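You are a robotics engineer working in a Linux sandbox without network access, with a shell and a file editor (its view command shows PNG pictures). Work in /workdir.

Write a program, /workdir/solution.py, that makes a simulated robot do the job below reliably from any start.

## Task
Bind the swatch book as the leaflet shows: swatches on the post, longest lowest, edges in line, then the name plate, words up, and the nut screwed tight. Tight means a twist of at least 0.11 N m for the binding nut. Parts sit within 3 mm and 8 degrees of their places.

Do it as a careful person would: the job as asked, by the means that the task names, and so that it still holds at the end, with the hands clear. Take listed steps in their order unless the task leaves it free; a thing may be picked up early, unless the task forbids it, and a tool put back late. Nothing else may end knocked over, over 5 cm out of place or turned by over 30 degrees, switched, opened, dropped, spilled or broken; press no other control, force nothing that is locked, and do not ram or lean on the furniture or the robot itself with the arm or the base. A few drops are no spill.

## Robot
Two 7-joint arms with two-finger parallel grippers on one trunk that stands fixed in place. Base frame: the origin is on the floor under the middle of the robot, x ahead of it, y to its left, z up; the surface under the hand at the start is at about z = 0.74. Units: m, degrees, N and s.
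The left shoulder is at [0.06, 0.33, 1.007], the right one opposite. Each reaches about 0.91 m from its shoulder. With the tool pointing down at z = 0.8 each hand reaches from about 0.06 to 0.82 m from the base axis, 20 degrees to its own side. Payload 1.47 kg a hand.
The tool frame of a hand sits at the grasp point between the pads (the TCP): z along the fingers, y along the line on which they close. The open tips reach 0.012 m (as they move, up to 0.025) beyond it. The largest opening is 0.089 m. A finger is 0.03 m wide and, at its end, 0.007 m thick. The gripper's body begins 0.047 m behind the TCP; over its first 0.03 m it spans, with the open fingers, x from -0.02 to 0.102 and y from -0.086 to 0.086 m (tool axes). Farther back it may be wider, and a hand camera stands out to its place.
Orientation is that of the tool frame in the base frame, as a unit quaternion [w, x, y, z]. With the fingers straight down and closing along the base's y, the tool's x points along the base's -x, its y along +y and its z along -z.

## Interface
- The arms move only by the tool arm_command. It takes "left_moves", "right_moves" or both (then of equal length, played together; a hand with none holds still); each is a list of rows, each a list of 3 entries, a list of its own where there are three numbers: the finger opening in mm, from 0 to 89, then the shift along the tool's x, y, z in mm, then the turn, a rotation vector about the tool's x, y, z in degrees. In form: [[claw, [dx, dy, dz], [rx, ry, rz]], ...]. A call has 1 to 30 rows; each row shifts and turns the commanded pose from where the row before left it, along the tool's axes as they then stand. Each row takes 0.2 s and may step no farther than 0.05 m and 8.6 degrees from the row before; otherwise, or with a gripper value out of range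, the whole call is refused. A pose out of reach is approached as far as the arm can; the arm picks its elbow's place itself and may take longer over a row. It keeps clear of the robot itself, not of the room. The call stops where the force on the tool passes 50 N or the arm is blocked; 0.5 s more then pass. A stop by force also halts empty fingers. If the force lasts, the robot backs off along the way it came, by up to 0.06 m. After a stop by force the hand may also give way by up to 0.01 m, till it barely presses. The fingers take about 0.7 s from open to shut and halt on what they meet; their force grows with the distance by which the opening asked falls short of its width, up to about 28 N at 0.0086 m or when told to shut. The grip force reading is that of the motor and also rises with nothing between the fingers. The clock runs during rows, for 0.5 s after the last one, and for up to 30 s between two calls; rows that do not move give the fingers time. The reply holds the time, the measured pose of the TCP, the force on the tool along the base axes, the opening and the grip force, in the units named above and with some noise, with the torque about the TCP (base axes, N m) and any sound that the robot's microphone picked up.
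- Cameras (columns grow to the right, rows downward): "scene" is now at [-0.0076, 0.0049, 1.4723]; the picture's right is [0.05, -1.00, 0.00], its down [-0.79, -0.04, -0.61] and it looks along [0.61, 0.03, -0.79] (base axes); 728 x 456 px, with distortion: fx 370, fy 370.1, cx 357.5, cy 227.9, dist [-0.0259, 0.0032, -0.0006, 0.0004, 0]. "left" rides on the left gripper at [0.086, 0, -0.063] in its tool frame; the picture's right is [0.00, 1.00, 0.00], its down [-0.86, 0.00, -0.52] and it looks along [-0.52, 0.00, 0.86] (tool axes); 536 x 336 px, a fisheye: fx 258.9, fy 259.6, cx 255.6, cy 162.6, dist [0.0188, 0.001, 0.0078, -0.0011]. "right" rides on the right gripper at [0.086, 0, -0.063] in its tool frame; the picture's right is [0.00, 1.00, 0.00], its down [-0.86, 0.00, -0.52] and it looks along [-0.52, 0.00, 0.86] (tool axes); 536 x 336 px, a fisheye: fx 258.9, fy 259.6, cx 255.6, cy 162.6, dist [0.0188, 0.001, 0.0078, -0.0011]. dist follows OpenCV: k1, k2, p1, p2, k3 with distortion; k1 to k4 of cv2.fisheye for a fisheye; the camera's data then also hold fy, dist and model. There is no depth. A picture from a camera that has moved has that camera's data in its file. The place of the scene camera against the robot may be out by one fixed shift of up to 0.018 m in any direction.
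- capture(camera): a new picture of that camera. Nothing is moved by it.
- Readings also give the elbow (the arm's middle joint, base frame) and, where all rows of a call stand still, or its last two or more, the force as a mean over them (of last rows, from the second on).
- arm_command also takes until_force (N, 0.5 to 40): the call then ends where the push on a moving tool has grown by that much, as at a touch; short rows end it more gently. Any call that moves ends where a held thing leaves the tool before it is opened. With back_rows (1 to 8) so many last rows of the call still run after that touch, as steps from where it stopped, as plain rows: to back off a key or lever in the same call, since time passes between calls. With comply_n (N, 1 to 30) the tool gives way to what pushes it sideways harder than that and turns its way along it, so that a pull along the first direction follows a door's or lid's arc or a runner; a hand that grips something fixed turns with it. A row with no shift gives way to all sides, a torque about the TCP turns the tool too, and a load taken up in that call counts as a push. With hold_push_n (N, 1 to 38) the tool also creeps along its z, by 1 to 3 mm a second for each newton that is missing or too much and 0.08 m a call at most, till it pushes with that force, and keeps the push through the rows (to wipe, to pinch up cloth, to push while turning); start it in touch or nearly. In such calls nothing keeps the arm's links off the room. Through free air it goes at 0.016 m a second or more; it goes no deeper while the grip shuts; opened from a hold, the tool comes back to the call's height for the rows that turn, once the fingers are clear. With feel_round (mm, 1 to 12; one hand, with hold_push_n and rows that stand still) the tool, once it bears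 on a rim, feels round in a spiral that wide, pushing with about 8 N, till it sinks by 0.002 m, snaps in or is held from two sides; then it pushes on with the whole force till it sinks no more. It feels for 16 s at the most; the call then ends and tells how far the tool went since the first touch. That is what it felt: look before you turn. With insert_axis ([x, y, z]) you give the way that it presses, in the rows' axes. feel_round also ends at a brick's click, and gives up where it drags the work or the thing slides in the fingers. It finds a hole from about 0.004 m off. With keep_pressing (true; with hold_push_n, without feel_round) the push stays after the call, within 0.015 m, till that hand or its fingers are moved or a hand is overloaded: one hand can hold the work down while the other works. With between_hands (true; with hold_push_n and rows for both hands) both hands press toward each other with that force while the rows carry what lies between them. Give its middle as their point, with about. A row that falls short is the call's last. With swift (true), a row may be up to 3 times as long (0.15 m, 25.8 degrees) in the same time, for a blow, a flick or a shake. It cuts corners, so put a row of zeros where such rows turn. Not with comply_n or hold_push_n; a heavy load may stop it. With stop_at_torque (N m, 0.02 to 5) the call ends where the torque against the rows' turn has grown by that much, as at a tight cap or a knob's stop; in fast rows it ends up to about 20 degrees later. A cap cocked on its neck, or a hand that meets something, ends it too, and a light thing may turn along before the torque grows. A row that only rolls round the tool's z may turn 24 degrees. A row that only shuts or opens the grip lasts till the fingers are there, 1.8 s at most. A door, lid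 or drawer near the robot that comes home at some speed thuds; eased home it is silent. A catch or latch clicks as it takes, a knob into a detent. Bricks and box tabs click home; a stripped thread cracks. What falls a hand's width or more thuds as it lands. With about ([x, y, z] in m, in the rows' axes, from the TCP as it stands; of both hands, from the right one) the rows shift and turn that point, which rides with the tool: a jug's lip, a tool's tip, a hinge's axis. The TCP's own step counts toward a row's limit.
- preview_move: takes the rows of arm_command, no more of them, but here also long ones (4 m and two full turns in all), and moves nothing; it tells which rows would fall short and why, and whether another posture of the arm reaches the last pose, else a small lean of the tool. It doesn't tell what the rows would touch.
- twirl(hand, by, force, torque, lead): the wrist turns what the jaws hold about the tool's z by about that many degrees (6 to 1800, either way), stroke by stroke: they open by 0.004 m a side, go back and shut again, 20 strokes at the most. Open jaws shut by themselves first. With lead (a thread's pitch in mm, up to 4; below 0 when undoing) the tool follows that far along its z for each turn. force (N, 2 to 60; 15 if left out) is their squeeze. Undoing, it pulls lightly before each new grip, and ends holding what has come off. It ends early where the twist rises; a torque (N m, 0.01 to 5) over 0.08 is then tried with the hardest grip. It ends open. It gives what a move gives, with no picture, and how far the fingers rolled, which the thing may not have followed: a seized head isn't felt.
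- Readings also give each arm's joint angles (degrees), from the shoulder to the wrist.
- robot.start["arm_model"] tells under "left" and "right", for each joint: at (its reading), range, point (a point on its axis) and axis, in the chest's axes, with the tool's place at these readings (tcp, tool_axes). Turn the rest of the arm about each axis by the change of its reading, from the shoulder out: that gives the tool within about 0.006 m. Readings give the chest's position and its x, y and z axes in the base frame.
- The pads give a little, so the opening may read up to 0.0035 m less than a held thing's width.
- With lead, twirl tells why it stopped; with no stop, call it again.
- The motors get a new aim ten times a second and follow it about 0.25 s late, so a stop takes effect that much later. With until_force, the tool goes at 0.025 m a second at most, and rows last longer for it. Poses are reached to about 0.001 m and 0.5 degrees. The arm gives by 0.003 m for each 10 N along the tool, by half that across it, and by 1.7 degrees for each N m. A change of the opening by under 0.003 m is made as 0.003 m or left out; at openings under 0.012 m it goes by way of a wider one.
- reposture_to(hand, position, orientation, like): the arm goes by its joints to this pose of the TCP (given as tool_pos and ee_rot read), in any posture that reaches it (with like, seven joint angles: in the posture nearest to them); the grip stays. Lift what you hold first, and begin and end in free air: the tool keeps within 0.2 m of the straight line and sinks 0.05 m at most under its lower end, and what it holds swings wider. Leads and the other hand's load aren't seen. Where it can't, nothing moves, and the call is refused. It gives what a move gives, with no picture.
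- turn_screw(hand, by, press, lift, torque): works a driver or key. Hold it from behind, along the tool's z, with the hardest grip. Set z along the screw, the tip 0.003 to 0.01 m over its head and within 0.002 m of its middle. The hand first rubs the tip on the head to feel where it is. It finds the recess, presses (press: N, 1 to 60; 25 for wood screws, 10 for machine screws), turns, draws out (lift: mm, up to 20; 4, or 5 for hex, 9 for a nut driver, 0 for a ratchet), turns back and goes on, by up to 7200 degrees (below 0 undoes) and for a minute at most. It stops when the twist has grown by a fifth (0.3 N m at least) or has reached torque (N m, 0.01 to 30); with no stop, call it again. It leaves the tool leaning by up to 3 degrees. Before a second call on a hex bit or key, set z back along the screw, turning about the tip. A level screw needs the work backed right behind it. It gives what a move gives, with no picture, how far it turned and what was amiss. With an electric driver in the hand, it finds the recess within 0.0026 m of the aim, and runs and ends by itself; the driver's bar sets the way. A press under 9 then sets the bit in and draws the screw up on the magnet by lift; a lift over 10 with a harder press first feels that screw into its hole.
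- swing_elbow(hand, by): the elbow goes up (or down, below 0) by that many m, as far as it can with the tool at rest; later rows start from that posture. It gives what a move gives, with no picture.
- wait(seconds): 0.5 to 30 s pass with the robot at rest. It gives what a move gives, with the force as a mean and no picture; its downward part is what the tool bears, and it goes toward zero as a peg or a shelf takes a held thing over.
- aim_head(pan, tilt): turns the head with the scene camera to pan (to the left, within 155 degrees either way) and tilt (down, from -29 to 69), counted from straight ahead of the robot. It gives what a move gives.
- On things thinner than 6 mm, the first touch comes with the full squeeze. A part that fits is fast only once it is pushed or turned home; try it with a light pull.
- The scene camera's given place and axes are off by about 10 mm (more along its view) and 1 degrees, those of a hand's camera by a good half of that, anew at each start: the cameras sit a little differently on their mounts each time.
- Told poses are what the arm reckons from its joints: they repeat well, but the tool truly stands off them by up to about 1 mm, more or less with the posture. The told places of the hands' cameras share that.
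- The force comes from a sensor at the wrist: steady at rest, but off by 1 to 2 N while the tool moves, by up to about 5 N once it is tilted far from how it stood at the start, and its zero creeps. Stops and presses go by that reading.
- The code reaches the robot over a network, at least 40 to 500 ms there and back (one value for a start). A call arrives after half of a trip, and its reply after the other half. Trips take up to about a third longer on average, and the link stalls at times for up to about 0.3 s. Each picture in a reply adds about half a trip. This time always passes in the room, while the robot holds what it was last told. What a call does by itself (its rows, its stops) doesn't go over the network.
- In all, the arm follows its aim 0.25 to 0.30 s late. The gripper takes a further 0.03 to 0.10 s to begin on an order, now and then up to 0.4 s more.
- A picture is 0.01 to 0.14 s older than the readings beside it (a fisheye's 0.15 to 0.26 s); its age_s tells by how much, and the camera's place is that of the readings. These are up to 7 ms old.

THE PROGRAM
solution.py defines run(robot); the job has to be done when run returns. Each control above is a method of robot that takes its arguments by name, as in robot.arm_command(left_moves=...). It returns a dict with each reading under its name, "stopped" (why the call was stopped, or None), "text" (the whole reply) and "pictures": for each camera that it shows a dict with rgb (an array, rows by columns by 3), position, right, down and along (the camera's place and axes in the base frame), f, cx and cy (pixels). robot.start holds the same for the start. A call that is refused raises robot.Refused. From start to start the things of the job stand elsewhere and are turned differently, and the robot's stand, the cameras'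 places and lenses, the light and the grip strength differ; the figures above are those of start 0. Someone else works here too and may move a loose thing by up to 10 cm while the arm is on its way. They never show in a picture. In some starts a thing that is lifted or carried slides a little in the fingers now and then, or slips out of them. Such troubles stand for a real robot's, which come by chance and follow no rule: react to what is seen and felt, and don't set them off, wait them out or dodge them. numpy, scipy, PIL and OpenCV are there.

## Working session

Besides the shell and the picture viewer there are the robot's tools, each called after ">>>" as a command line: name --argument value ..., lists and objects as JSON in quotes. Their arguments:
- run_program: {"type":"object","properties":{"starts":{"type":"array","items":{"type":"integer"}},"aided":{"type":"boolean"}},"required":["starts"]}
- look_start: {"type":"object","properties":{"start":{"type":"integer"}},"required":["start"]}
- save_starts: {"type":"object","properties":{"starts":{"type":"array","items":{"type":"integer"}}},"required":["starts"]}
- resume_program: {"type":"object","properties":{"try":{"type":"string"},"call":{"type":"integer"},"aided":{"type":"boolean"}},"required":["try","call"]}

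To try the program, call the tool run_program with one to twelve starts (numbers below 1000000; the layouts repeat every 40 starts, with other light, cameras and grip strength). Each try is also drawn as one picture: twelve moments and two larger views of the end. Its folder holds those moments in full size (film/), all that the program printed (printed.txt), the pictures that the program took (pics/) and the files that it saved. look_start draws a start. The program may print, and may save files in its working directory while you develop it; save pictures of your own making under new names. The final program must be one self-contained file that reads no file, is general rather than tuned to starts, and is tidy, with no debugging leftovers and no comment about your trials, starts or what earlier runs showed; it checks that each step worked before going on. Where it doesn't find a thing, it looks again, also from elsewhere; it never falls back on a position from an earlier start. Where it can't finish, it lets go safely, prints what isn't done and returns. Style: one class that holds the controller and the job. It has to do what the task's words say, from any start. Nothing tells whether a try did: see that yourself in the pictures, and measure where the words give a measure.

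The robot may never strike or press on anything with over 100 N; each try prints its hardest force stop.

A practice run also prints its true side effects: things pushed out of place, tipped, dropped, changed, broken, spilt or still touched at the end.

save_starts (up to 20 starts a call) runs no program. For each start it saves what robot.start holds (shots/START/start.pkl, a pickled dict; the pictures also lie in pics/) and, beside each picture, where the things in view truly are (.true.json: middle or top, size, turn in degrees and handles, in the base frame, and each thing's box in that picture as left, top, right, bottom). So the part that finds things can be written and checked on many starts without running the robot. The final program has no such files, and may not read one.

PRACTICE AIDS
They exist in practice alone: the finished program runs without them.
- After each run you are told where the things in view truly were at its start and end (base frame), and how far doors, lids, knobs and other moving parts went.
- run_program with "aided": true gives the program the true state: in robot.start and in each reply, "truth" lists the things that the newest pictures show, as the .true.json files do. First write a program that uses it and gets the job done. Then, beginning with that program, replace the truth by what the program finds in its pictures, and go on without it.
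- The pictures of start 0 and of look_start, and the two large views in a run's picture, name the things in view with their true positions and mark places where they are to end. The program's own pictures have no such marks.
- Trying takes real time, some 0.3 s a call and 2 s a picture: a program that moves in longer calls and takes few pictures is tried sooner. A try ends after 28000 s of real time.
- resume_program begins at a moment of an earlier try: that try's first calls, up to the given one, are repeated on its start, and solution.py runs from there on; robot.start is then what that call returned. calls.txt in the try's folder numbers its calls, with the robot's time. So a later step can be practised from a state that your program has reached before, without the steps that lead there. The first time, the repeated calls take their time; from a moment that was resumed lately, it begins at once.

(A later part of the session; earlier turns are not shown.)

```bash
cd /workdir && cat src/30_eye.py
```

```text
    # --------------------------------------------------------------- cameras

    def told_mount(self, hand):
        """The camera's pose in the tool frame, as the robot tells it."""
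        picture = self.state["pictures"][hand]
        camera = frame(picture["position"])
        axes = np.column_stack([picture[axis] for axis in ("right", "down", "along")])
        camera[:3, :3] = Rotation.from_matrix(axes).as_matrix()
        return np.linalg.inv(self.tool(hand)) @ camera

    def look(self, hand):
        """A picture of the hand's camera, with a mask of what the hand itself leaves free."""
        return self.make_view(hand, self.robot.capture(camera=hand)["pictures"][hand])

    def make_view(self, hand, picture):
        view = Record(hand=hand, lens=picture, tool=self.tool(hand),
                      rgb=picture["rgb"].astype(np.float32))
        view.free = np.zeros(view.rgb.shape[:2], np.float32)
        view.free[2:-12, 2:-2] = 1
        rows, columns = np.indices(view.free.shape)
        view.free[np.hypot(columns - picture["cx"], rows - picture["cy"]) > 1.08 * picture["f"]] = 0
        half, tip = self.opening(hand) / 2, tip_reach(self.opening(hand))
        for side in (1, -1):
            for thick, front, back in ((0.009, -0.001, 0.014), (0.015, 0.012, 0.04), (0.05, 0.036, 0.07)):
                self.hide(view, apply(view.tool, [(x, side * y, tip - z) for x in (-0.017, 0, 0.017)
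                                                  for y in (half - 0.001, half + thick)
                                                  for z in (front, back)]))
        return view

    def hide(self, view, points):
        """Take what these points span out of the view's mask."""
        hull = cv2.convexHull(np.round(self.project(view, points)).astype(np.int32))
        cv2.fillConvexPoly(view.free, hull, 0)

    def camera(self, view):
        return view.tool @ self.mount[view.hand]

    def project(self, view, points, camera=None):
        """The pixels at which the fisheye shows points of the base frame."""
        camera = self.camera(view) if camera is None else camera
        local, lens = (points - camera[:3, 3]) @ camera[:3, :3], view.lens
        radius = np.maximum(np.hypot(local[..., 0], local[..., 1]), 1e-9)
        angle = np.arctan2(radius, local[..., 2])
        scale = angle * np.polyval([*lens["dist"][3::-1], 1], np.minimum(angle, 1.4) ** 2) / radius
        return local[..., :2] * scale[..., None] * (lens["f"], lens["fy"]) + (lens["cx"], lens["cy"])

    @staticmethod
    def sample(image, pixels):
        grid = pixels.astype(np.float32).reshape(len(pixels), -1, 2)
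        values = cv2.remap(image, grid[..., 0], grid[..., 1], cv2.INTER_LINEAR)
        return values.reshape(pixels.shape[:-1] + image.shape[2:])

    def colours(self, view, points):
        """The colours seen at these points, and which of them are in free view."""
        pixels = self.project(view, points)
        return self.sample(view.rgb, pixels), self.sample(view.free, pixels) > 0.99

    def top_view(self, view, centre, radius, cell):
        """A square of the level plane through centre: rows along x, columns along y."""
        steps = np.arange(-round(radius / cell), round(radius / cell) + 1) * cell
        points = np.stack(np.meshgrid(steps, steps, [0], indexing="ij"), -1)[:, :, 0] + centre
        return (points, *self.colours(view, points))

    @staticmethod
    def tint(rgb):
        """Two hues and the brightness, on a scale on which light and shade only add."""
        red, green, blue = np.moveaxis(np.log(rgb + 12), -1, 0)
        return np.stack([red - green, blue - green, (red + green + blue) / 3], -1)

    def likeness(self, rgb, colour, hue=0.11, light=0.45):
        """From 0 to 1: how well colours agree with a given one, which may show paler or stronger."""
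        difference = (self.tint(rgb) - self.tint(colour)) / (hue, hue, light)
        paling = self.tint(colour) * (0.2 / hue, 0.2 / hue, 0)
        excused = (difference * paling).sum(-1) ** 2 / (1 + (paling ** 2).sum(-1))
        return np.exp(-0.5 * ((difference ** 2).sum(-1) - excused))

    def part_likeness(self, rgb, part):
        return self.likeness(rgb, part.colour, *((0.16, 0.8) if part.shiny else ()))

    def table_likeness(self, rgb, hand):
        return self.likeness(rgb, self.table_colour[hand], hue=0.07, light=0.6)

    def learn_table_colour(self, view):
        """The table's colour is the commonest one in the middle of the work space."""
        _, rgb, free = self.top_view(view, (0.6, 0, self.table[view.hand]), 0.24, 0.008)
        rgb = rgb[free]
        votes = self.likeness(rgb[None], rgb[::10, None], hue=0.03, light=0.3)
        self.table_colour[view.hand] = np.median(rgb[votes[votes.sum(1).argmax()] > 0.3], axis=0)

    # -------------------------------------------------------------- outlines

    def outline(self, part):
        """Points on a part's top edges, their normals, and which edge each is on (4: the hole).

        The label stands in for the board's far edge, which it outshines.
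        """
        x, y = part.length / 2 - part.corner, part.width / 2 - part.corner
        rim = []
        for edge, (a, b) in enumerate((((x, -y), (x, y)), ((x, y), (-x, y)),
                                       ((-x, y), (-x, -y)), ((-x, -y), (x, -y)))):
            count = int(np.hypot(a[0] - b[0], a[1] - b[1]) / 0.0025)
            rim += [(np.add(a, np.subtract(b, a) * (i + 0.5) / count), 90 * edge, edge)
                    for i in range(count)]
            arc = 2 if count else 8
            rim += [(np.array(b), 90 * (edge + (i + 0.5) / arc), (edge + 2 * i // arc) % 4)
                    for i in range(arc)]
        centres, angles, edges = (np.array(column) for column in zip(*rim))
        normals = np.column_stack([np.cos(np.radians(angles)), np.sin(np.radians(angles)), 0 * angles])
        points = np.column_stack([centres + (part.end - part.length / 2, 0), 0 * angles])
        points += part.corner * normals
        if part.hole:
            angles = np.arange(20) * np.pi / 10
            ring = np.column_stack([np.cos(angles), np.sin(angles), 0 * angles])
            points, normals = np.vstack([points, ring * part.hole / 2]), np.vstack([normals, -ring])
            edges = np.append(edges, [4] * 20)
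        if part is BOARD:
            label, kept = self.outline(LABEL), points[:, 0] > LABEL.end - LABEL.length
            points, normals = np.vstack([points[kept], label[0]]), np.vstack([normals[kept], label[1]])
            edges = np.append(edges[kept], [2] * len(label[2]))
        return points, normals, edges

    def find_edges(self, view, part, pose, span):
        """Across each point of the outline, the sharpest change of colour within span pixels."""
        points, normals, edges = self.outline(part)
        eye = apply(np.linalg.inv(pose), self.camera(view)[:3, 3])
        label = (edges == 2) & (part is BOARD)
        wall = np.outer((((eye - points) * normals).sum(1) > 0) & ~label, (0, 0, part.thick))

        def pixels(of):
            return self.project(view, apply(pose, of))

        along = pixels(points + 1e-4 * np.cross((0, 0, 1), normals)) - pixels(points)
        along /= np.linalg.norm(along, axis=1, keepdims=True)
        across = along[:, ::-1] * (-1, 1)
        wall_width = abs(((pixels(points - wall) - pixels(points)) * across).sum(1))
        if part.colour.max() < 60:      # a dark part's side wall cannot be told from its face
            points = points - wall
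        expected = pixels(points)
        offsets = np.arange(-span - 1.5, span + 1.6, 0.5)
        grid = (expected[:, None, None] + offsets[:, None, None] * across[:, None, None]
                + np.array([-1, 0, 1])[:, None] * along[:, None, None])
        profile = self.sample(view.rgb, grid).mean(2)
        change = np.linalg.norm(profile[:, 3:] - profile[:, :-3], axis=2)
        before, peak, after = change[:, :-2], change[:, 1:-1], change[:, 2:]
        offsets = offsets[1:-4] + 0.75
        colour = np.where(label[:, None], LABEL.colour, part.colour)[:, None]
        own = 0.2 + self.likeness(profile[:, :-5], colour, hue=0.16, light=0.8)
        merit = own * peak * (peak >= before) * (peak >= after) * np.exp(-(offsets / span) ** 2)
        best = np.arange(len(points)), merit.argmax(1)
        bend = np.minimum(before[best] - 2 * peak[best] + after[best], -1e-3)
        offset = offsets[best[1]] + 0.25 * np.clip((before[best] - after[best]) / bend, -1, 1)
        seen = self.sample(view.free, grid[:, [0, len(offsets) // 2, -1], 1]).min(1) > 0.99
        sharp = (merit[best] > 0) * np.clip(peak[best] / 8 - 0.75, 0, 1)
        return Record(points=points, edges=edges, across=across, seen=seen, sharp=sharp,
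                      pixels=expected + offset[:, None] * across, offset=offset, wall=wall_width,
                      weight=seen * sharp / (1 + (wall_width / 2) ** 2))

    def edge_errors(self, view, pose, found, camera=None):
        """By how many pixels a part at this pose misses the edges found."""
        pixels = self.project(view, apply(pose, found.points), camera)
        return ((pixels - found.pixels) * found.across).sum(1)

    def fit(self, views, part, pose, place=0.004, height=0.0, tilt=0.0, turn=10.0):
        """Fit a part's outline to the views, from a pose that may be off by about so much."""
        leeway = np.array([place, place, height, tilt, tilt, turn * (part is not NUT)]) + 1e-9
        widest = place * views[0].lens["f"] / np.linalg.norm(pose[:3, 3] - self.camera(views[0])[:3, 3])
        change = np.zeros(6)

        def changed(by):
            return pose @ frame(*np.split(by * leeway, 2))

        def errors(by):
            return np.concatenate([self.edge_errors(view, changed(by), edges) for view, edges in zip(views, found)])

        for share in (1, 0.7, 0.45, 0.25, 0):
            span = max(2, round(widest * share))
            found = [self.find_edges(view, part, changed(change), span) for view in views]
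            change = adjust(errors, change, np.concatenate([edges.weight for edges in found]), span / 4)
        return changed(change)

    def edge_support(self, view, part, pose):
        """From 0 to 1: how well the picture shows the near end, a side, the far end, a side, the hole."""
        found = self.find_edges(view, part, pose, 2)
        hits = found.sharp * (abs(found.offset) < 1 + found.wall / 2)
        sides = [hits[found.seen & (found.edges == edge)] for edge in range(5)]
        return np.array([side.sum() / max(len(side), 3) for side in sides])

    def support(self, view, part, pose, edges=(0, 1, 2, 3)):
        return self.edge_support(view, part, pose)[list(edges)].mean()

    def face_likeness(self, view, part, pose):
        """How well the top face has the part's colour."""
        rgb, free = self.colours(view, apply(pose, footprint(part, -0.004)))
        return self.part_likeness(rgb[free], part).mean() if free.any() else 0

    def hole_contrast(self, view, part, pose):
        """How much the place of the hole stands out from the face round it."""
        angles = np.arange(12) * np.pi / 6
        rings = np.multiply.outer((0.001, 0.002, 0.003, 0.0055),
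                                  np.column_stack([np.cos(angles), np.sin(angles), 0 * angles]))
        rgb, free = self.colours(view, apply(pose, rings))
        return np.linalg.norm(rgb[:3] - np.median(rgb[3], axis=0), axis=2).mean() if free.all() else None

    def words_contrast(self, view, pose):
        """How much darker the line of the name plate's words is than the face on both sides of it."""
        lines = [[(x, y, 0) for y in np.linspace(-0.02, 0.02, 41)] for x in (-0.0295, -0.0235, -0.0175)]
        before, words, after = self.tint(self.colours(view, apply(pose, lines))[0])[..., 2].mean(1)
        return (before + after) / 2 - words

    def layer_height(self, count):
        """Of the top of so many layers over the board's face."""
        return sum(part.thick for part in LAYERS[:count])

    def book_likeness(self, view, pose):
        """How well the label and each layer's free strip show their colours where they belong."""
        strips = [(LABEL.end - LABEL.length + 0.003, 0, LABEL.colour)]
        strips += [(part.end - part.length + 0.004, self.layer_height(i + 1), part.colour)
                   for i, part in enumerate(LAYERS[:self.stacked])]
        scores = []
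        for x, z, colour in strips:
            rgb, free = self.colours(view, apply(pose, [(x, y, z) for y in np.linspace(-0.02, 0.02, 9)]))
            scores.append(np.mean(self.likeness(rgb, colour, hue=0.14, light=0.6) * free))
        return np.array(scores)

    @staticmethod
    def turned_over(part, pose):
        """The poses that give the same outline as this one."""
        step = 90 if part is PLATE else 360 if part is NUT else 180
        return [centred(part, pose, level((0, 0, 0), turn)) for turn in range(0, 360, step)]

    def turn_hole_first(self, view, part, pose):
        """Of the poses with the same outline, the one that has the hole, words or label right."""
        poses = self.turned_over(part, pose)
        if part is BOARD:
            return max(poses, key=lambda option: self.book_likeness(view, option).sum())
        if part is PLATE:
            return max(poses, key=lambda option: self.words_contrast(view, option))
        return max(poses, key=lambda option: self.hole_contrast(view, part, option) or 8)

    def candidates(self, view, part, centre, radius, headings):
        """Level poses round centre at which a top view looks like the part, best first."""
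        cell = 0.001 if part is NUT else 0.002
        points, rgb, free = self.top_view(view, centre, radius + 0.6 * part.length, cell)
        rgb = cv2.GaussianBlur(rgb, (0, 0), 0.6)
        table = self.table_likeness(rgb, view.hand)
        inside = free * (1 - table if part is BOARD else self.part_likeness(rgb, part))
        slopes = [slope * free[..., None] for slope in np.gradient(self.tint(rgb) * (1.5, 1.5, 1), axis=(0, 1))]
        length, width, size = round(part.length / cell), round(part.width / cell), len(rgb)

        def mean(image, rows, columns, down=0, right=0):
            return np.roll(cv2.blur(image, (columns, rows)), (-down, -right), (0, 1))

        found = []
        for heading in headings:
            cos, sin = np.cos(np.radians(heading)), np.sin(np.radians(heading))
            ends = (np.linalg.norm(cos * slopes[0] + sin * slopes[1], axis=2)
                    - np.linalg.norm(cos * slopes[1] - sin * slopes[0], axis=2)) / 0.05
            maps = np.dstack([np.clip(ends, 0, 1), np.clip(-ends, 0, 1), inside, table]).astype(np.float32)
            warp = cv2.getRotationMatrix2D((size // 2, size // 2), -float(heading), 1)
            ends, sides, face, around = cv2.split(cv2.warpAffine(maps, warp, (size, size)))
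            ends, sides = cv2.dilate(ends, np.ones((3, 1))), cv2.dilate(sides, np.ones((1, 3)))
            score = sum(mean(ends, 1, width * 2 // 3, sign * length // 2, 0)
                        + mean(sides, length * 2 // 3, 1, 0, sign * width // 2) for sign in (1, -1)) / 4
            score *= mean(face, *((length - 4, width - 4) if part is not NUT else (17, 17)))
            if part is BOARD or part is NUT:
                score *= 0.25 + sum(mean(around, 3, width, sign * (length // 2 + 6), 0)
                                    + mean(around, length, 3, 0, sign * (width // 2 + 6))
                                    for sign in (1, -1)) * 0.75 / 4
            for _ in range(2):
                _, best, _, (column, row) = cv2.minMaxLoc(score)
                cv2.circle(score, (column, row), width // 2, 0, -1)
                offset = (row - size // 2) * cell + part.length / 2 - part.end, (column - size // 2) * cell, 0
                found.append((best, level(centre, heading) @ frame(offset)))
        return distinct(part, found, 0.1)[:3]

    def has_face_of(self, view, part, pose):
        """Whether the view shows the part's label, words, dark hole or colour there."""
        if part is BOARD:
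            return self.book_likeness(view, pose)[0] > 0.4
        if part is PLATE:
            return self.words_contrast(view, pose) > 0.05
        if part is NUT:
            return (self.hole_contrast(view, part, pose) or 0) > 25 or self.face_likeness(view, part, pose) > 0.45
        return self.face_likeness(view, part, pose) > 0.15

    def is_shown(self, view, part, pose):
        """Whether the view shows the part there. Light parts stand out, so more is asked of them."""
        edges = self.edge_support(view, part, pose)[:4]
        return (edges.min() > 0.3 and edges.mean() > (0.92 if part.colour.mean() > 130 else 0.75)
                and self.has_face_of(view, part, pose))

    def find(self, view, part, centre, radius, headings=None, slack=0.003):
        """The part's pose if it shows within radius of centre (its top's middle), else None."""
        if headings is None or part is NUT:
            headings = [0] if part is NUT else range(0, 180, 4)
        best, best_score = None, 0
        for score, pose in self.candidates(view, part, centre, radius, headings):
            pose = self.fit([view], part, self.turn_hole_first(view, part, pose), height=slack)
            pose = self.turn_hole_first(view, part, pose)
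            score *= self.support(view, part, pose) ** 2
            if score > best_score and abs(pose[2, 3] - centre[2]) < 2 * slack + 0.002 and self.is_shown(view, part, pose):
                best, best_score = pose, score
        return best

    def fit_aslant(self, views, part, pose):
        """Fit a part that may lean on something, starting from several tilts."""
        tilts = [(0, 0, 0), (18, 0, 0), (-18, 0, 0), (0, 12, 0), (0, -12, 0)]
        poses = [self.fit(views, part, centred(part, pose, frame(turn=tilt)), place=0.006, height=0.01, tilt=10)
                 for tilt in tilts]
        pose = max(poses, key=lambda option: sum(self.support(view, part, option) for view in views))
        return self.turn_hole_first(views[-1], part, pose)

    def find_post(self, view, near):
        """The top of the post, seen from straight above as the middle of rings; None if unseen."""
        cell = 0.00015
        points, rgb, free = self.top_view(view, near, 0.009, cell)
        radii = np.hypot(*np.mgrid[-30:31, -30:31]) * cell
        rings = [np.exp(-((radii - radius) / 0.0002) ** 2) for radius in np.arange(0.0015, 0.0037, 0.0003)]
        means = np.array([cv2.filter2D(rgb, -1, ring / ring.sum()) for ring in rings])
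        contrast = np.sqrt((np.diff(means, axis=0) ** 2).sum((0, 3)))
        brass = self.likeness(cv2.blur(rgb, (17, 17)), POST.colour, hue=0.25, light=1.0)
        merit = contrast * (brass > 0.4) * ndimage.binary_erosion(free, iterations=24)
        best = np.unravel_index(merit.argmax(), merit.shape)
        self.note("post", 1000 * (points[best] - near)[:2], merit[best], brass[best], rgb[best])  #D
        return points[best] if merit[best] > 12 else None

    def is_out_of_line(self, view, index):
        """Whether a layer's free end shows it turned, by over 4 degrees or by 2 mm at its middle."""
        part, pose = LAYERS[index], raised(self.places[BOARD.name], self.layer_height(index + 1))
        free_end = part.end - part.length + (0.03 if part is PLATE else 0.012)

        def shown(turn):
            found = self.find_edges(view, part, pose @ level((0, 0, 0), turn), 2)
            hits = found.seen * found.sharp * np.exp(-found.offset ** 2)
            return hits[found.points[:, 0] < free_end].mean()

        turns = np.degrees(0.0005 / part.length) * np.arange(-20, 21)
        scores = np.array([shown(turn) for turn in turns])
        fine = abs(turns) < min(4, np.degrees(0.002 / (part.length / 2 - part.end)))
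        self.note("line", part.name, turns[scores.argmax()], scores[fine].max(), scores[~fine].max())  #D
        return scores[~fine].max() > scores[fine].max() + 0.2

    def find_nut(self, view):
        """The pose of the nut on the post; None if it does not show there."""
        book = self.places[BOARD.name]
        down = self.layer_height(len(LAYERS)) + NUT.thick
        poses = [self.fit([view], NUT, raised(book, down + gap), place=0.003, height=0.002) for gap in (0, 0.003, 0.006)]
        pose = max(poses, key=lambda option: self.support(view, NUT, option, range(5)))
        self.note("nut", 1000 * (pose - raised(book, down))[:3, 3], np.array([self.support(view, NUT, pose, [e]) for e in range(5)]), self.face_likeness(view, NUT, pose))  #D
        shown = self.support(view, NUT, pose) > (0.55 if self.face_likeness(view, NUT, pose) > 0.2 else 0.8)
        return pose if shown and apart(pose, book) < 0.004 else None
```

```bash
cd /workdir && cat src/40_survey.py
```

```text
    # ---------------------------------------------------------------- survey

    def look_at(self, hand, point, heading, height):
        """A picture of a point, from so high over the table and with the camera at this heading."""
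        camera, point = self.mount[hand][:3, 3], np.array([min(point[0], self.far), point[1], self.table[hand]])
        ahead = camera[0] - (height - camera[2]) * np.tan(np.radians(20))
        pose = level(point, heading) @ frame((-ahead, 0, height)) @ FACE_DOWN
        self.travel(hand, self.within_reach(hand, pose, point), still=3)
        return self.look(hand)

    def calibrate(self, hand, views, places):
        """Adjust the camera's mount till all views agree on where the swatches lie."""
        parts = [part for part in SWATCHES if part.name in places]
        told, sightings = self.mount[hand], []
        for v, view in enumerate(views):
            for p, part in enumerate(parts):
                place = places[part.name]
                pose = self.find(view, part, middle(part, place), 0.04,
                                 heading_of(place) + np.arange(-8, 9, 4), slack=0.01)
                if pose is not None:
                    pose = min(self.turned_over(part, pose), key=lambda option: apart(option, place))
                    sightings.append((v, p, self.find_edges(view, part, pose, 2)))
        if len({v for v, _, _ in sightings}) < len(views) - 1:
            return False

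        def unpack(values):
            mount = told @ frame(0.006 * values[:3], 0.6 * values[3:6])
            moves, strays = np.split(values[6:].reshape(-1, 3), [len(parts)])
            poses = [places[part.name] @ level((0.02 * x, 0.02 * y, 0), 3 * turn)
                     for part, (x, y, turn) in zip(parts, moves)]
            return mount, poses, [frame(0.0003 * stray) @ view.tool @ mount for view, stray in zip(views, strays)]

        def errors(values):
            _, poses, cameras = unpack(values)
            return np.concatenate([self.edge_errors(views[v], poses[p], found, cameras[v])
                                   for v, p, found in sightings])

        values = np.zeros(6 + 3 * len(parts) + 3 * len(views))
        for scale in (10, 2, 0.7, 0.5):
            if scale < 1:
                sightings = [(v, p, self.find_edges(view, part, poses[p], 2))
                             for v, view in enumerate(views) for p, part in enumerate(parts)]
            weight = np.concatenate([found.weight * (found.edges < 4) for _, _, found in sightings])
            values = adjust(errors, values, weight, scale)
            self.mount[hand], poses, _ = unpack(values)
        self.note("calibrated", hand, len(parts), np.round(values[:6], 1), np.median(abs(errors(values))[weight > 0.3]), values[-3 * len(views):])  #D
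        return np.median(abs(errors(values))[weight > 0.3]) < 0.4

    def survey(self, hand):
        """Calibrate the hand's camera on the swatches on its side; returns the views taken."""
        side = HANDS[hand]
        self.reposture(hand, level((0.42, 0.3 * side, self.table[hand] + 0.28), -90 * side) @ FACE_DOWN)
        for x, y in ((0.56, 0.2), (0.62, 0.1), (0.5, 0.3), (0.56, 0.2)):
            centre = np.array([x, side * y, self.table[hand] + SWATCHES[0].top])
            views = [self.look_at(hand, centre, -90 * side, 0.3)]
            self.learn_table_colour(views[0])
            places = {}
            for part in SWATCHES:
                pose = self.find(views[0], part, centre, 0.24, slack=0.01)
                if pose is not None and middle(part, pose)[1] * side > 0:
                    places[part.name] = raised(pose, centre[2] - pose[2, 3])
            if len(places) < 2:
                continue
            centre = np.mean([middle(part, places[part.name]) for part in SWATCHES if part.name in places], 0)
            for heading, height, ahead in ((-90, 0.16, -0.04), (0, 0.24, 0), (90, 0.16, 0.04), (90, 0.28, -0.15)):
                views.append(self.look_at(hand, centre + (ahead, 0, 0), heading * side, height))
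            if self.calibrate(hand, views, places):
                return views + [self.look_at(hand, (0.58, 0), 90 * side, 0.28)]
        raise RuntimeError(f"the {hand} camera could not be calibrated on the swatches")

    def lies_flat(self, part, pose):
        """Whether a part at this pose lies on the table all along."""
        return apply(pose, footprint(part))[:, 2].max() < self.table[self.nearest_hand(pose)] + part.thick + 0.003

    def note_place(self, hand, part, pose):
        """Keep a part's pose. The table's felt height is surer than a seen one."""
        if self.lies_flat(part, pose):
            pose = level((*pose[:2, 3], self.table[hand] + part.thick), heading_of(pose))
        self.places[part.name] = pose

    def see_again(self, view, part):
        """Note the part's exact place, if it still lies about where it was; False if it does not."""
        self.note_place(view.hand, part, self.places[part.name])
        pose, found = self.places[part.name], None
        if tilt_of(pose) < 1:
            found = self.find(view, part, middle(part, pose), 0.02, heading_of(pose) + np.arange(-8, 9, 4),
                              slack=0.0003 if self.lies_flat(part, pose) else 0.003)
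        if found is None:       # it lies aslant, or an edge is hidden or faint
            found = self.fit([view], part, pose, place=0.002, turn=1)
        self.note("seen", part.name, 1000 * (found - pose)[:3, 3], wrap(heading_of(found) - heading_of(pose)), self.edge_support(view, part, found), self.has_face_of(view, part, found))  #D
        shown = self.support(view, part, found) > (0.55 if part is BOARD or self.has_face_of(view, part, found) else 0.8)
        if shown:
            self.note_place(view.hand, part, found)
        return shown

    def is_possible(self, part, pose):
        """Whether the part can lie so: neither steeply, nor high in the air, nor inside something."""
        points = apply(pose, footprint(part, -0.004)) - (0, 0, part.thick)
        gaps = points[:, 2] - self.ground(without=part)(points)
        return tilt_of(pose) < 50 and np.median(gaps) > -0.002 and gaps.min() < 0.025

    def sightings(self, view, part, point):
        """The poses near a point at which the view seems to show the part, best first."""
        found = []
        for height in (0, 0.012, 0.024):
            centre = np.array([*point[:2], self.table[view.hand] + part.thick + height])
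            for _, pose in self.candidates(view, part, centre, 0.18, [0] if part is NUT else range(0, 180, 4)):
                pose = self.fit_aslant([view], part, self.turn_hole_first(view, part, pose))
                if self.has_face_of(view, part, pose) and tilt_of(pose) < 50:
                    found.append((self.support(view, part, pose), pose))
        return distinct(part, found, 0.7)

    def confirm(self, part, pose):
        """Look closely at a sighting from two sides, and note the part's place if it is there."""
        centre = middle(part, pose)
        hand = self.nearest_hand(frame(centre))
        views = [self.look_at(hand, centre, side * 90 * HANDS[hand], 0.18) for side in (1, -1)]
        starts = [pose] + [self.fit_aslant([view], part, pose) for view in views]
        pose = max((self.fit_aslant(views, part, start) for start in starts),
                   key=lambda option: sum(self.support(view, part, option) for view in views))
        edges = np.array([self.edge_support(view, part, pose)[:4] for view in views])
        self.note("confirm", part.name, 1000 * middle(part, pose), heading_of(pose), tilt_of(pose), *edges, [self.has_face_of(view, part, pose) for view in views], self.is_possible(part, pose))  #D
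        shown = (edges.mean() > 0.7 and edges.max(0).min() > 0.4 and self.is_possible(part, pose)
                 and any(self.has_face_of(view, part, pose) for view in views))
        if shown:
            self.note_place(hand, part, pose)
        return shown

    def locate(self, part):
        """Look for a part, first round its last place and then all over the work space."""
        last = middle(part, self.places[part.name]) if part.name in self.places else np.array([0.55, 0, 0])
        grid = [(x, y, 0) for x in (0.5, 0.68) for y in (0.1, 0.3, -0.3, -0.1)]
        for heading, height in ((90, 0.24), (0, 0.18)):
            for point in [last, *sorted(grid, key=lambda point: np.linalg.norm(point - last))]:
                hand = self.nearest_hand(frame(point))
                view = self.look_at(hand, point, heading * HANDS[hand], height)
                for _, pose in self.sightings(view, part, point)[:2]:
                    if middle(part, pose)[0] < self.far + 0.06 and self.confirm(part, pose):
                        return
        raise RuntimeError(f"the {part.name} is nowhere to be seen")

    def find_laid_out(self, views, part):
        """The pose of a part at its usual height on which three views agree, as the nearest has it."""
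        for view in views:
            pose = self.find(view, part, np.array([0.58, 0, self.table[view.hand] + part.top]), 0.38)
            if pose is not None:
                centre = np.array([*middle(part, pose)[:2], self.table[view.hand] + part.top])
                nearest_first = sorted(views, key=lambda other: np.linalg.norm(self.camera(other)[:3, 3] - centre))
                poses = [self.find(other, part, centre, 0.02, heading_of(pose) + np.arange(-8, 9, 4))
                         for other in nearest_first]
                poses = [found for found in poses
                         if found is not None and np.linalg.norm(middle(part, found) - centre) < 0.01]
                self.note("stock", part.name, 1000 * centre, len(poses))  #D
                if len(poses) >= 3:
                    return poses[0]
        return None

    def take_stock(self):
        """Calibrate both hands, find all parts and map the work space."""
        views = [view for hand in HANDS for view in self.survey(hand)]
        for part in PARTS:
            if (pose := self.find_laid_out(views, part)) is not None:
                self.places[part.name] = pose
        for part in PARTS:
            if part.name not in self.places:
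                self.locate(part)
        self.map_work_space()
        for hand in HANDS:
            self.feel_table(hand)

    def map_work_space(self):
        """Note what the parts lie on, and the area that the job takes up."""
        self.homes = dict(self.places)
        for part in LAYERS:
            pose = self.places[part.name]
            for stand in (BLOCK,) if part is PLATE else (REST, RAIL):
                top = (*middle(part, pose)[:2], self.table[self.nearest_hand(pose)] + stand.top)
                self.fixtures.append(apply(level(top, heading_of(pose)), footprint(stand)))
        self.area = np.vstack([apply(self.places[part.name], footprint(part, 0.015)) for part in PARTS])
        self.far = self.area[:, 0].max()

    def outlines(self, without):
        """The top faces of all that stands on the table, but for one part."""
        outlines = list(self.fixtures)
        outlines += [apply(self.places[part.name], footprint(part)) for part in PARTS[self.stacked:]
                     if part is not without and part.name in self.places]
        if without is not BOARD and BOARD.name in self.places:
            book = self.places[BOARD.name]
            outlines.append(apply(book, [(x, y, POST.top - BOARD.thick) for x in (-0.004, 0.004) for y in (-0.004, 0.004)]))
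            outlines += [apply(raised(book, self.layer_height(index + 1)), footprint(part))
                         for index, part in enumerate(LAYERS[:self.stacked])]
        return outlines

    def ground(self, without):
        """A function that tells the height of the table or of what stands on it, under given points."""
        heights = np.full(MAP.size, np.mean(list(self.table.values())) - 0.0008, np.float32)
        for outline in sorted(self.outlines(without), key=lambda points: points[:, 2].max()):
            paint(heights, outline, float(outline[:, 2].max()))
        return lambda points: heights[cells(points)]

    def free_room(self, without=None):
        """A function that tells how far points are from the things and the work space's rim."""
        bare = np.zeros(MAP.size, np.uint8)
        paint(bare, self.area, 1)
        for outline in self.outlines(without) + [apply(self.homes[PLATE.name], finger_room(PLATE, PLATE.grip))]:
            paint(bare, outline, 0)
        distance = (ndimage.distance_transform_edt(bare) - ndimage.distance_transform_edt(1 - bare)) * MAP.cell
        return lambda points: distance[cells(points)]

    @staticmethod
    def spots():
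        """A grid over the part of the table that both hands reach."""
        return np.array([(x, y, 0) for x in np.arange(0.3, 0.7, 0.005) for y in np.arange(-0.25, 0.25, 0.005)])

    def bareness(self, spots):
        """How well spots suit as a bare place near the middle of the work space."""
        return np.minimum(self.free_room()(spots), 0.04) - 0.03 * np.linalg.norm(spots - (0.52, 0, 0), axis=1)

    def feel_table(self, hand):
        """Touch the bare table to learn its height, and with it that of the camera."""
        spots, reach = self.spots(), tip_reach(0.02)
        merit = self.bareness(spots)
        self.set_claw(hand, 0.02)
        for _ in range(4):
            spot = spots[merit.argmax()]
            self.travel(hand, level(spot + (0, 0, self.table[hand] + reach + 0.025), 0) @ FACE_DOWN)
            touched = not self.lower(hand, 0.04, step=0.002)
            higher = self.tool(hand)[2, 3] - reach - self.table[hand]
            self.note("table", hand, higher, self.state[hand + "_contact_force"], spot)  #D
            self.rise(hand)
            if touched and abs(higher) < 0.003:
                self.table[hand] += higher
                self.mount[hand] = frame((0, 0, -higher)) @ self.mount[hand]
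                self.set_claw(hand, WIDE_OPEN)
                return
            merit[np.linalg.norm(spots - spot, axis=1) < 0.06] = -1
        raise RuntimeError(f"the {hand} hand did not feel the table")

    def book_margin(self, posts, heading, room):
        """The least room or reach to spare for the work on a board with its post at these points."""
        def at(points):
            return posts[:, None] + apply(level((0, 0, 0), heading), points)

        margins = [room(at(np.vstack([footprint(BOARD), finger_room(BOARD, 0.025)]))).min(1),
                   self.far - 0.06 - posts[:, 0]]
        for hand, arm in self.arms.items():
            spans = at([(0, 0, 0), (-0.07, 0, 0)])[..., :2] - arm.shoulder[:2]
            bearings = np.degrees(np.arctan2(spans[:, 0, 1], spans[:, 0, 0]))
            margins += [0.695 - np.linalg.norm(spans, axis=2).max(1), (165 - abs(wrap(heading - bearings))) / 1000]
        return np.min(margins, axis=0)

    def better_place(self):
        """A pose for the board at which both hands can work on it; None if it lies well enough."""
        book, spots, room = self.places[BOARD.name], self.spots(), self.free_room(without=BOARD)
        now = self.book_margin(book[None, :3, 3], heading_of(book), room)[0] if self.lies_flat(BOARD, book) else -1
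        options = []
        for turn in range(-180, 180, 10):
            margins = self.book_margin(spots, heading_of(book) + turn, room)
            merit = np.minimum(margins, 0.02) - 0.01 * np.linalg.norm(spots[:, :2] - (0.5, 0), axis=1)
            best = merit.argmax()
            options.append((merit[best] - 7e-5 * abs(turn), margins[best], turn, spots[best]))
        _, margin, turn, spot = max(options, key=lambda option: option[0])
        self.note("margin", now, margin, turn, spot)  #D
        if now >= 0 or margin < now + 0.008:
            return None
        return level(spot + (0, 0, self.table[self.nearest_hand(book)] + BOARD.top), heading_of(book) + turn)
```

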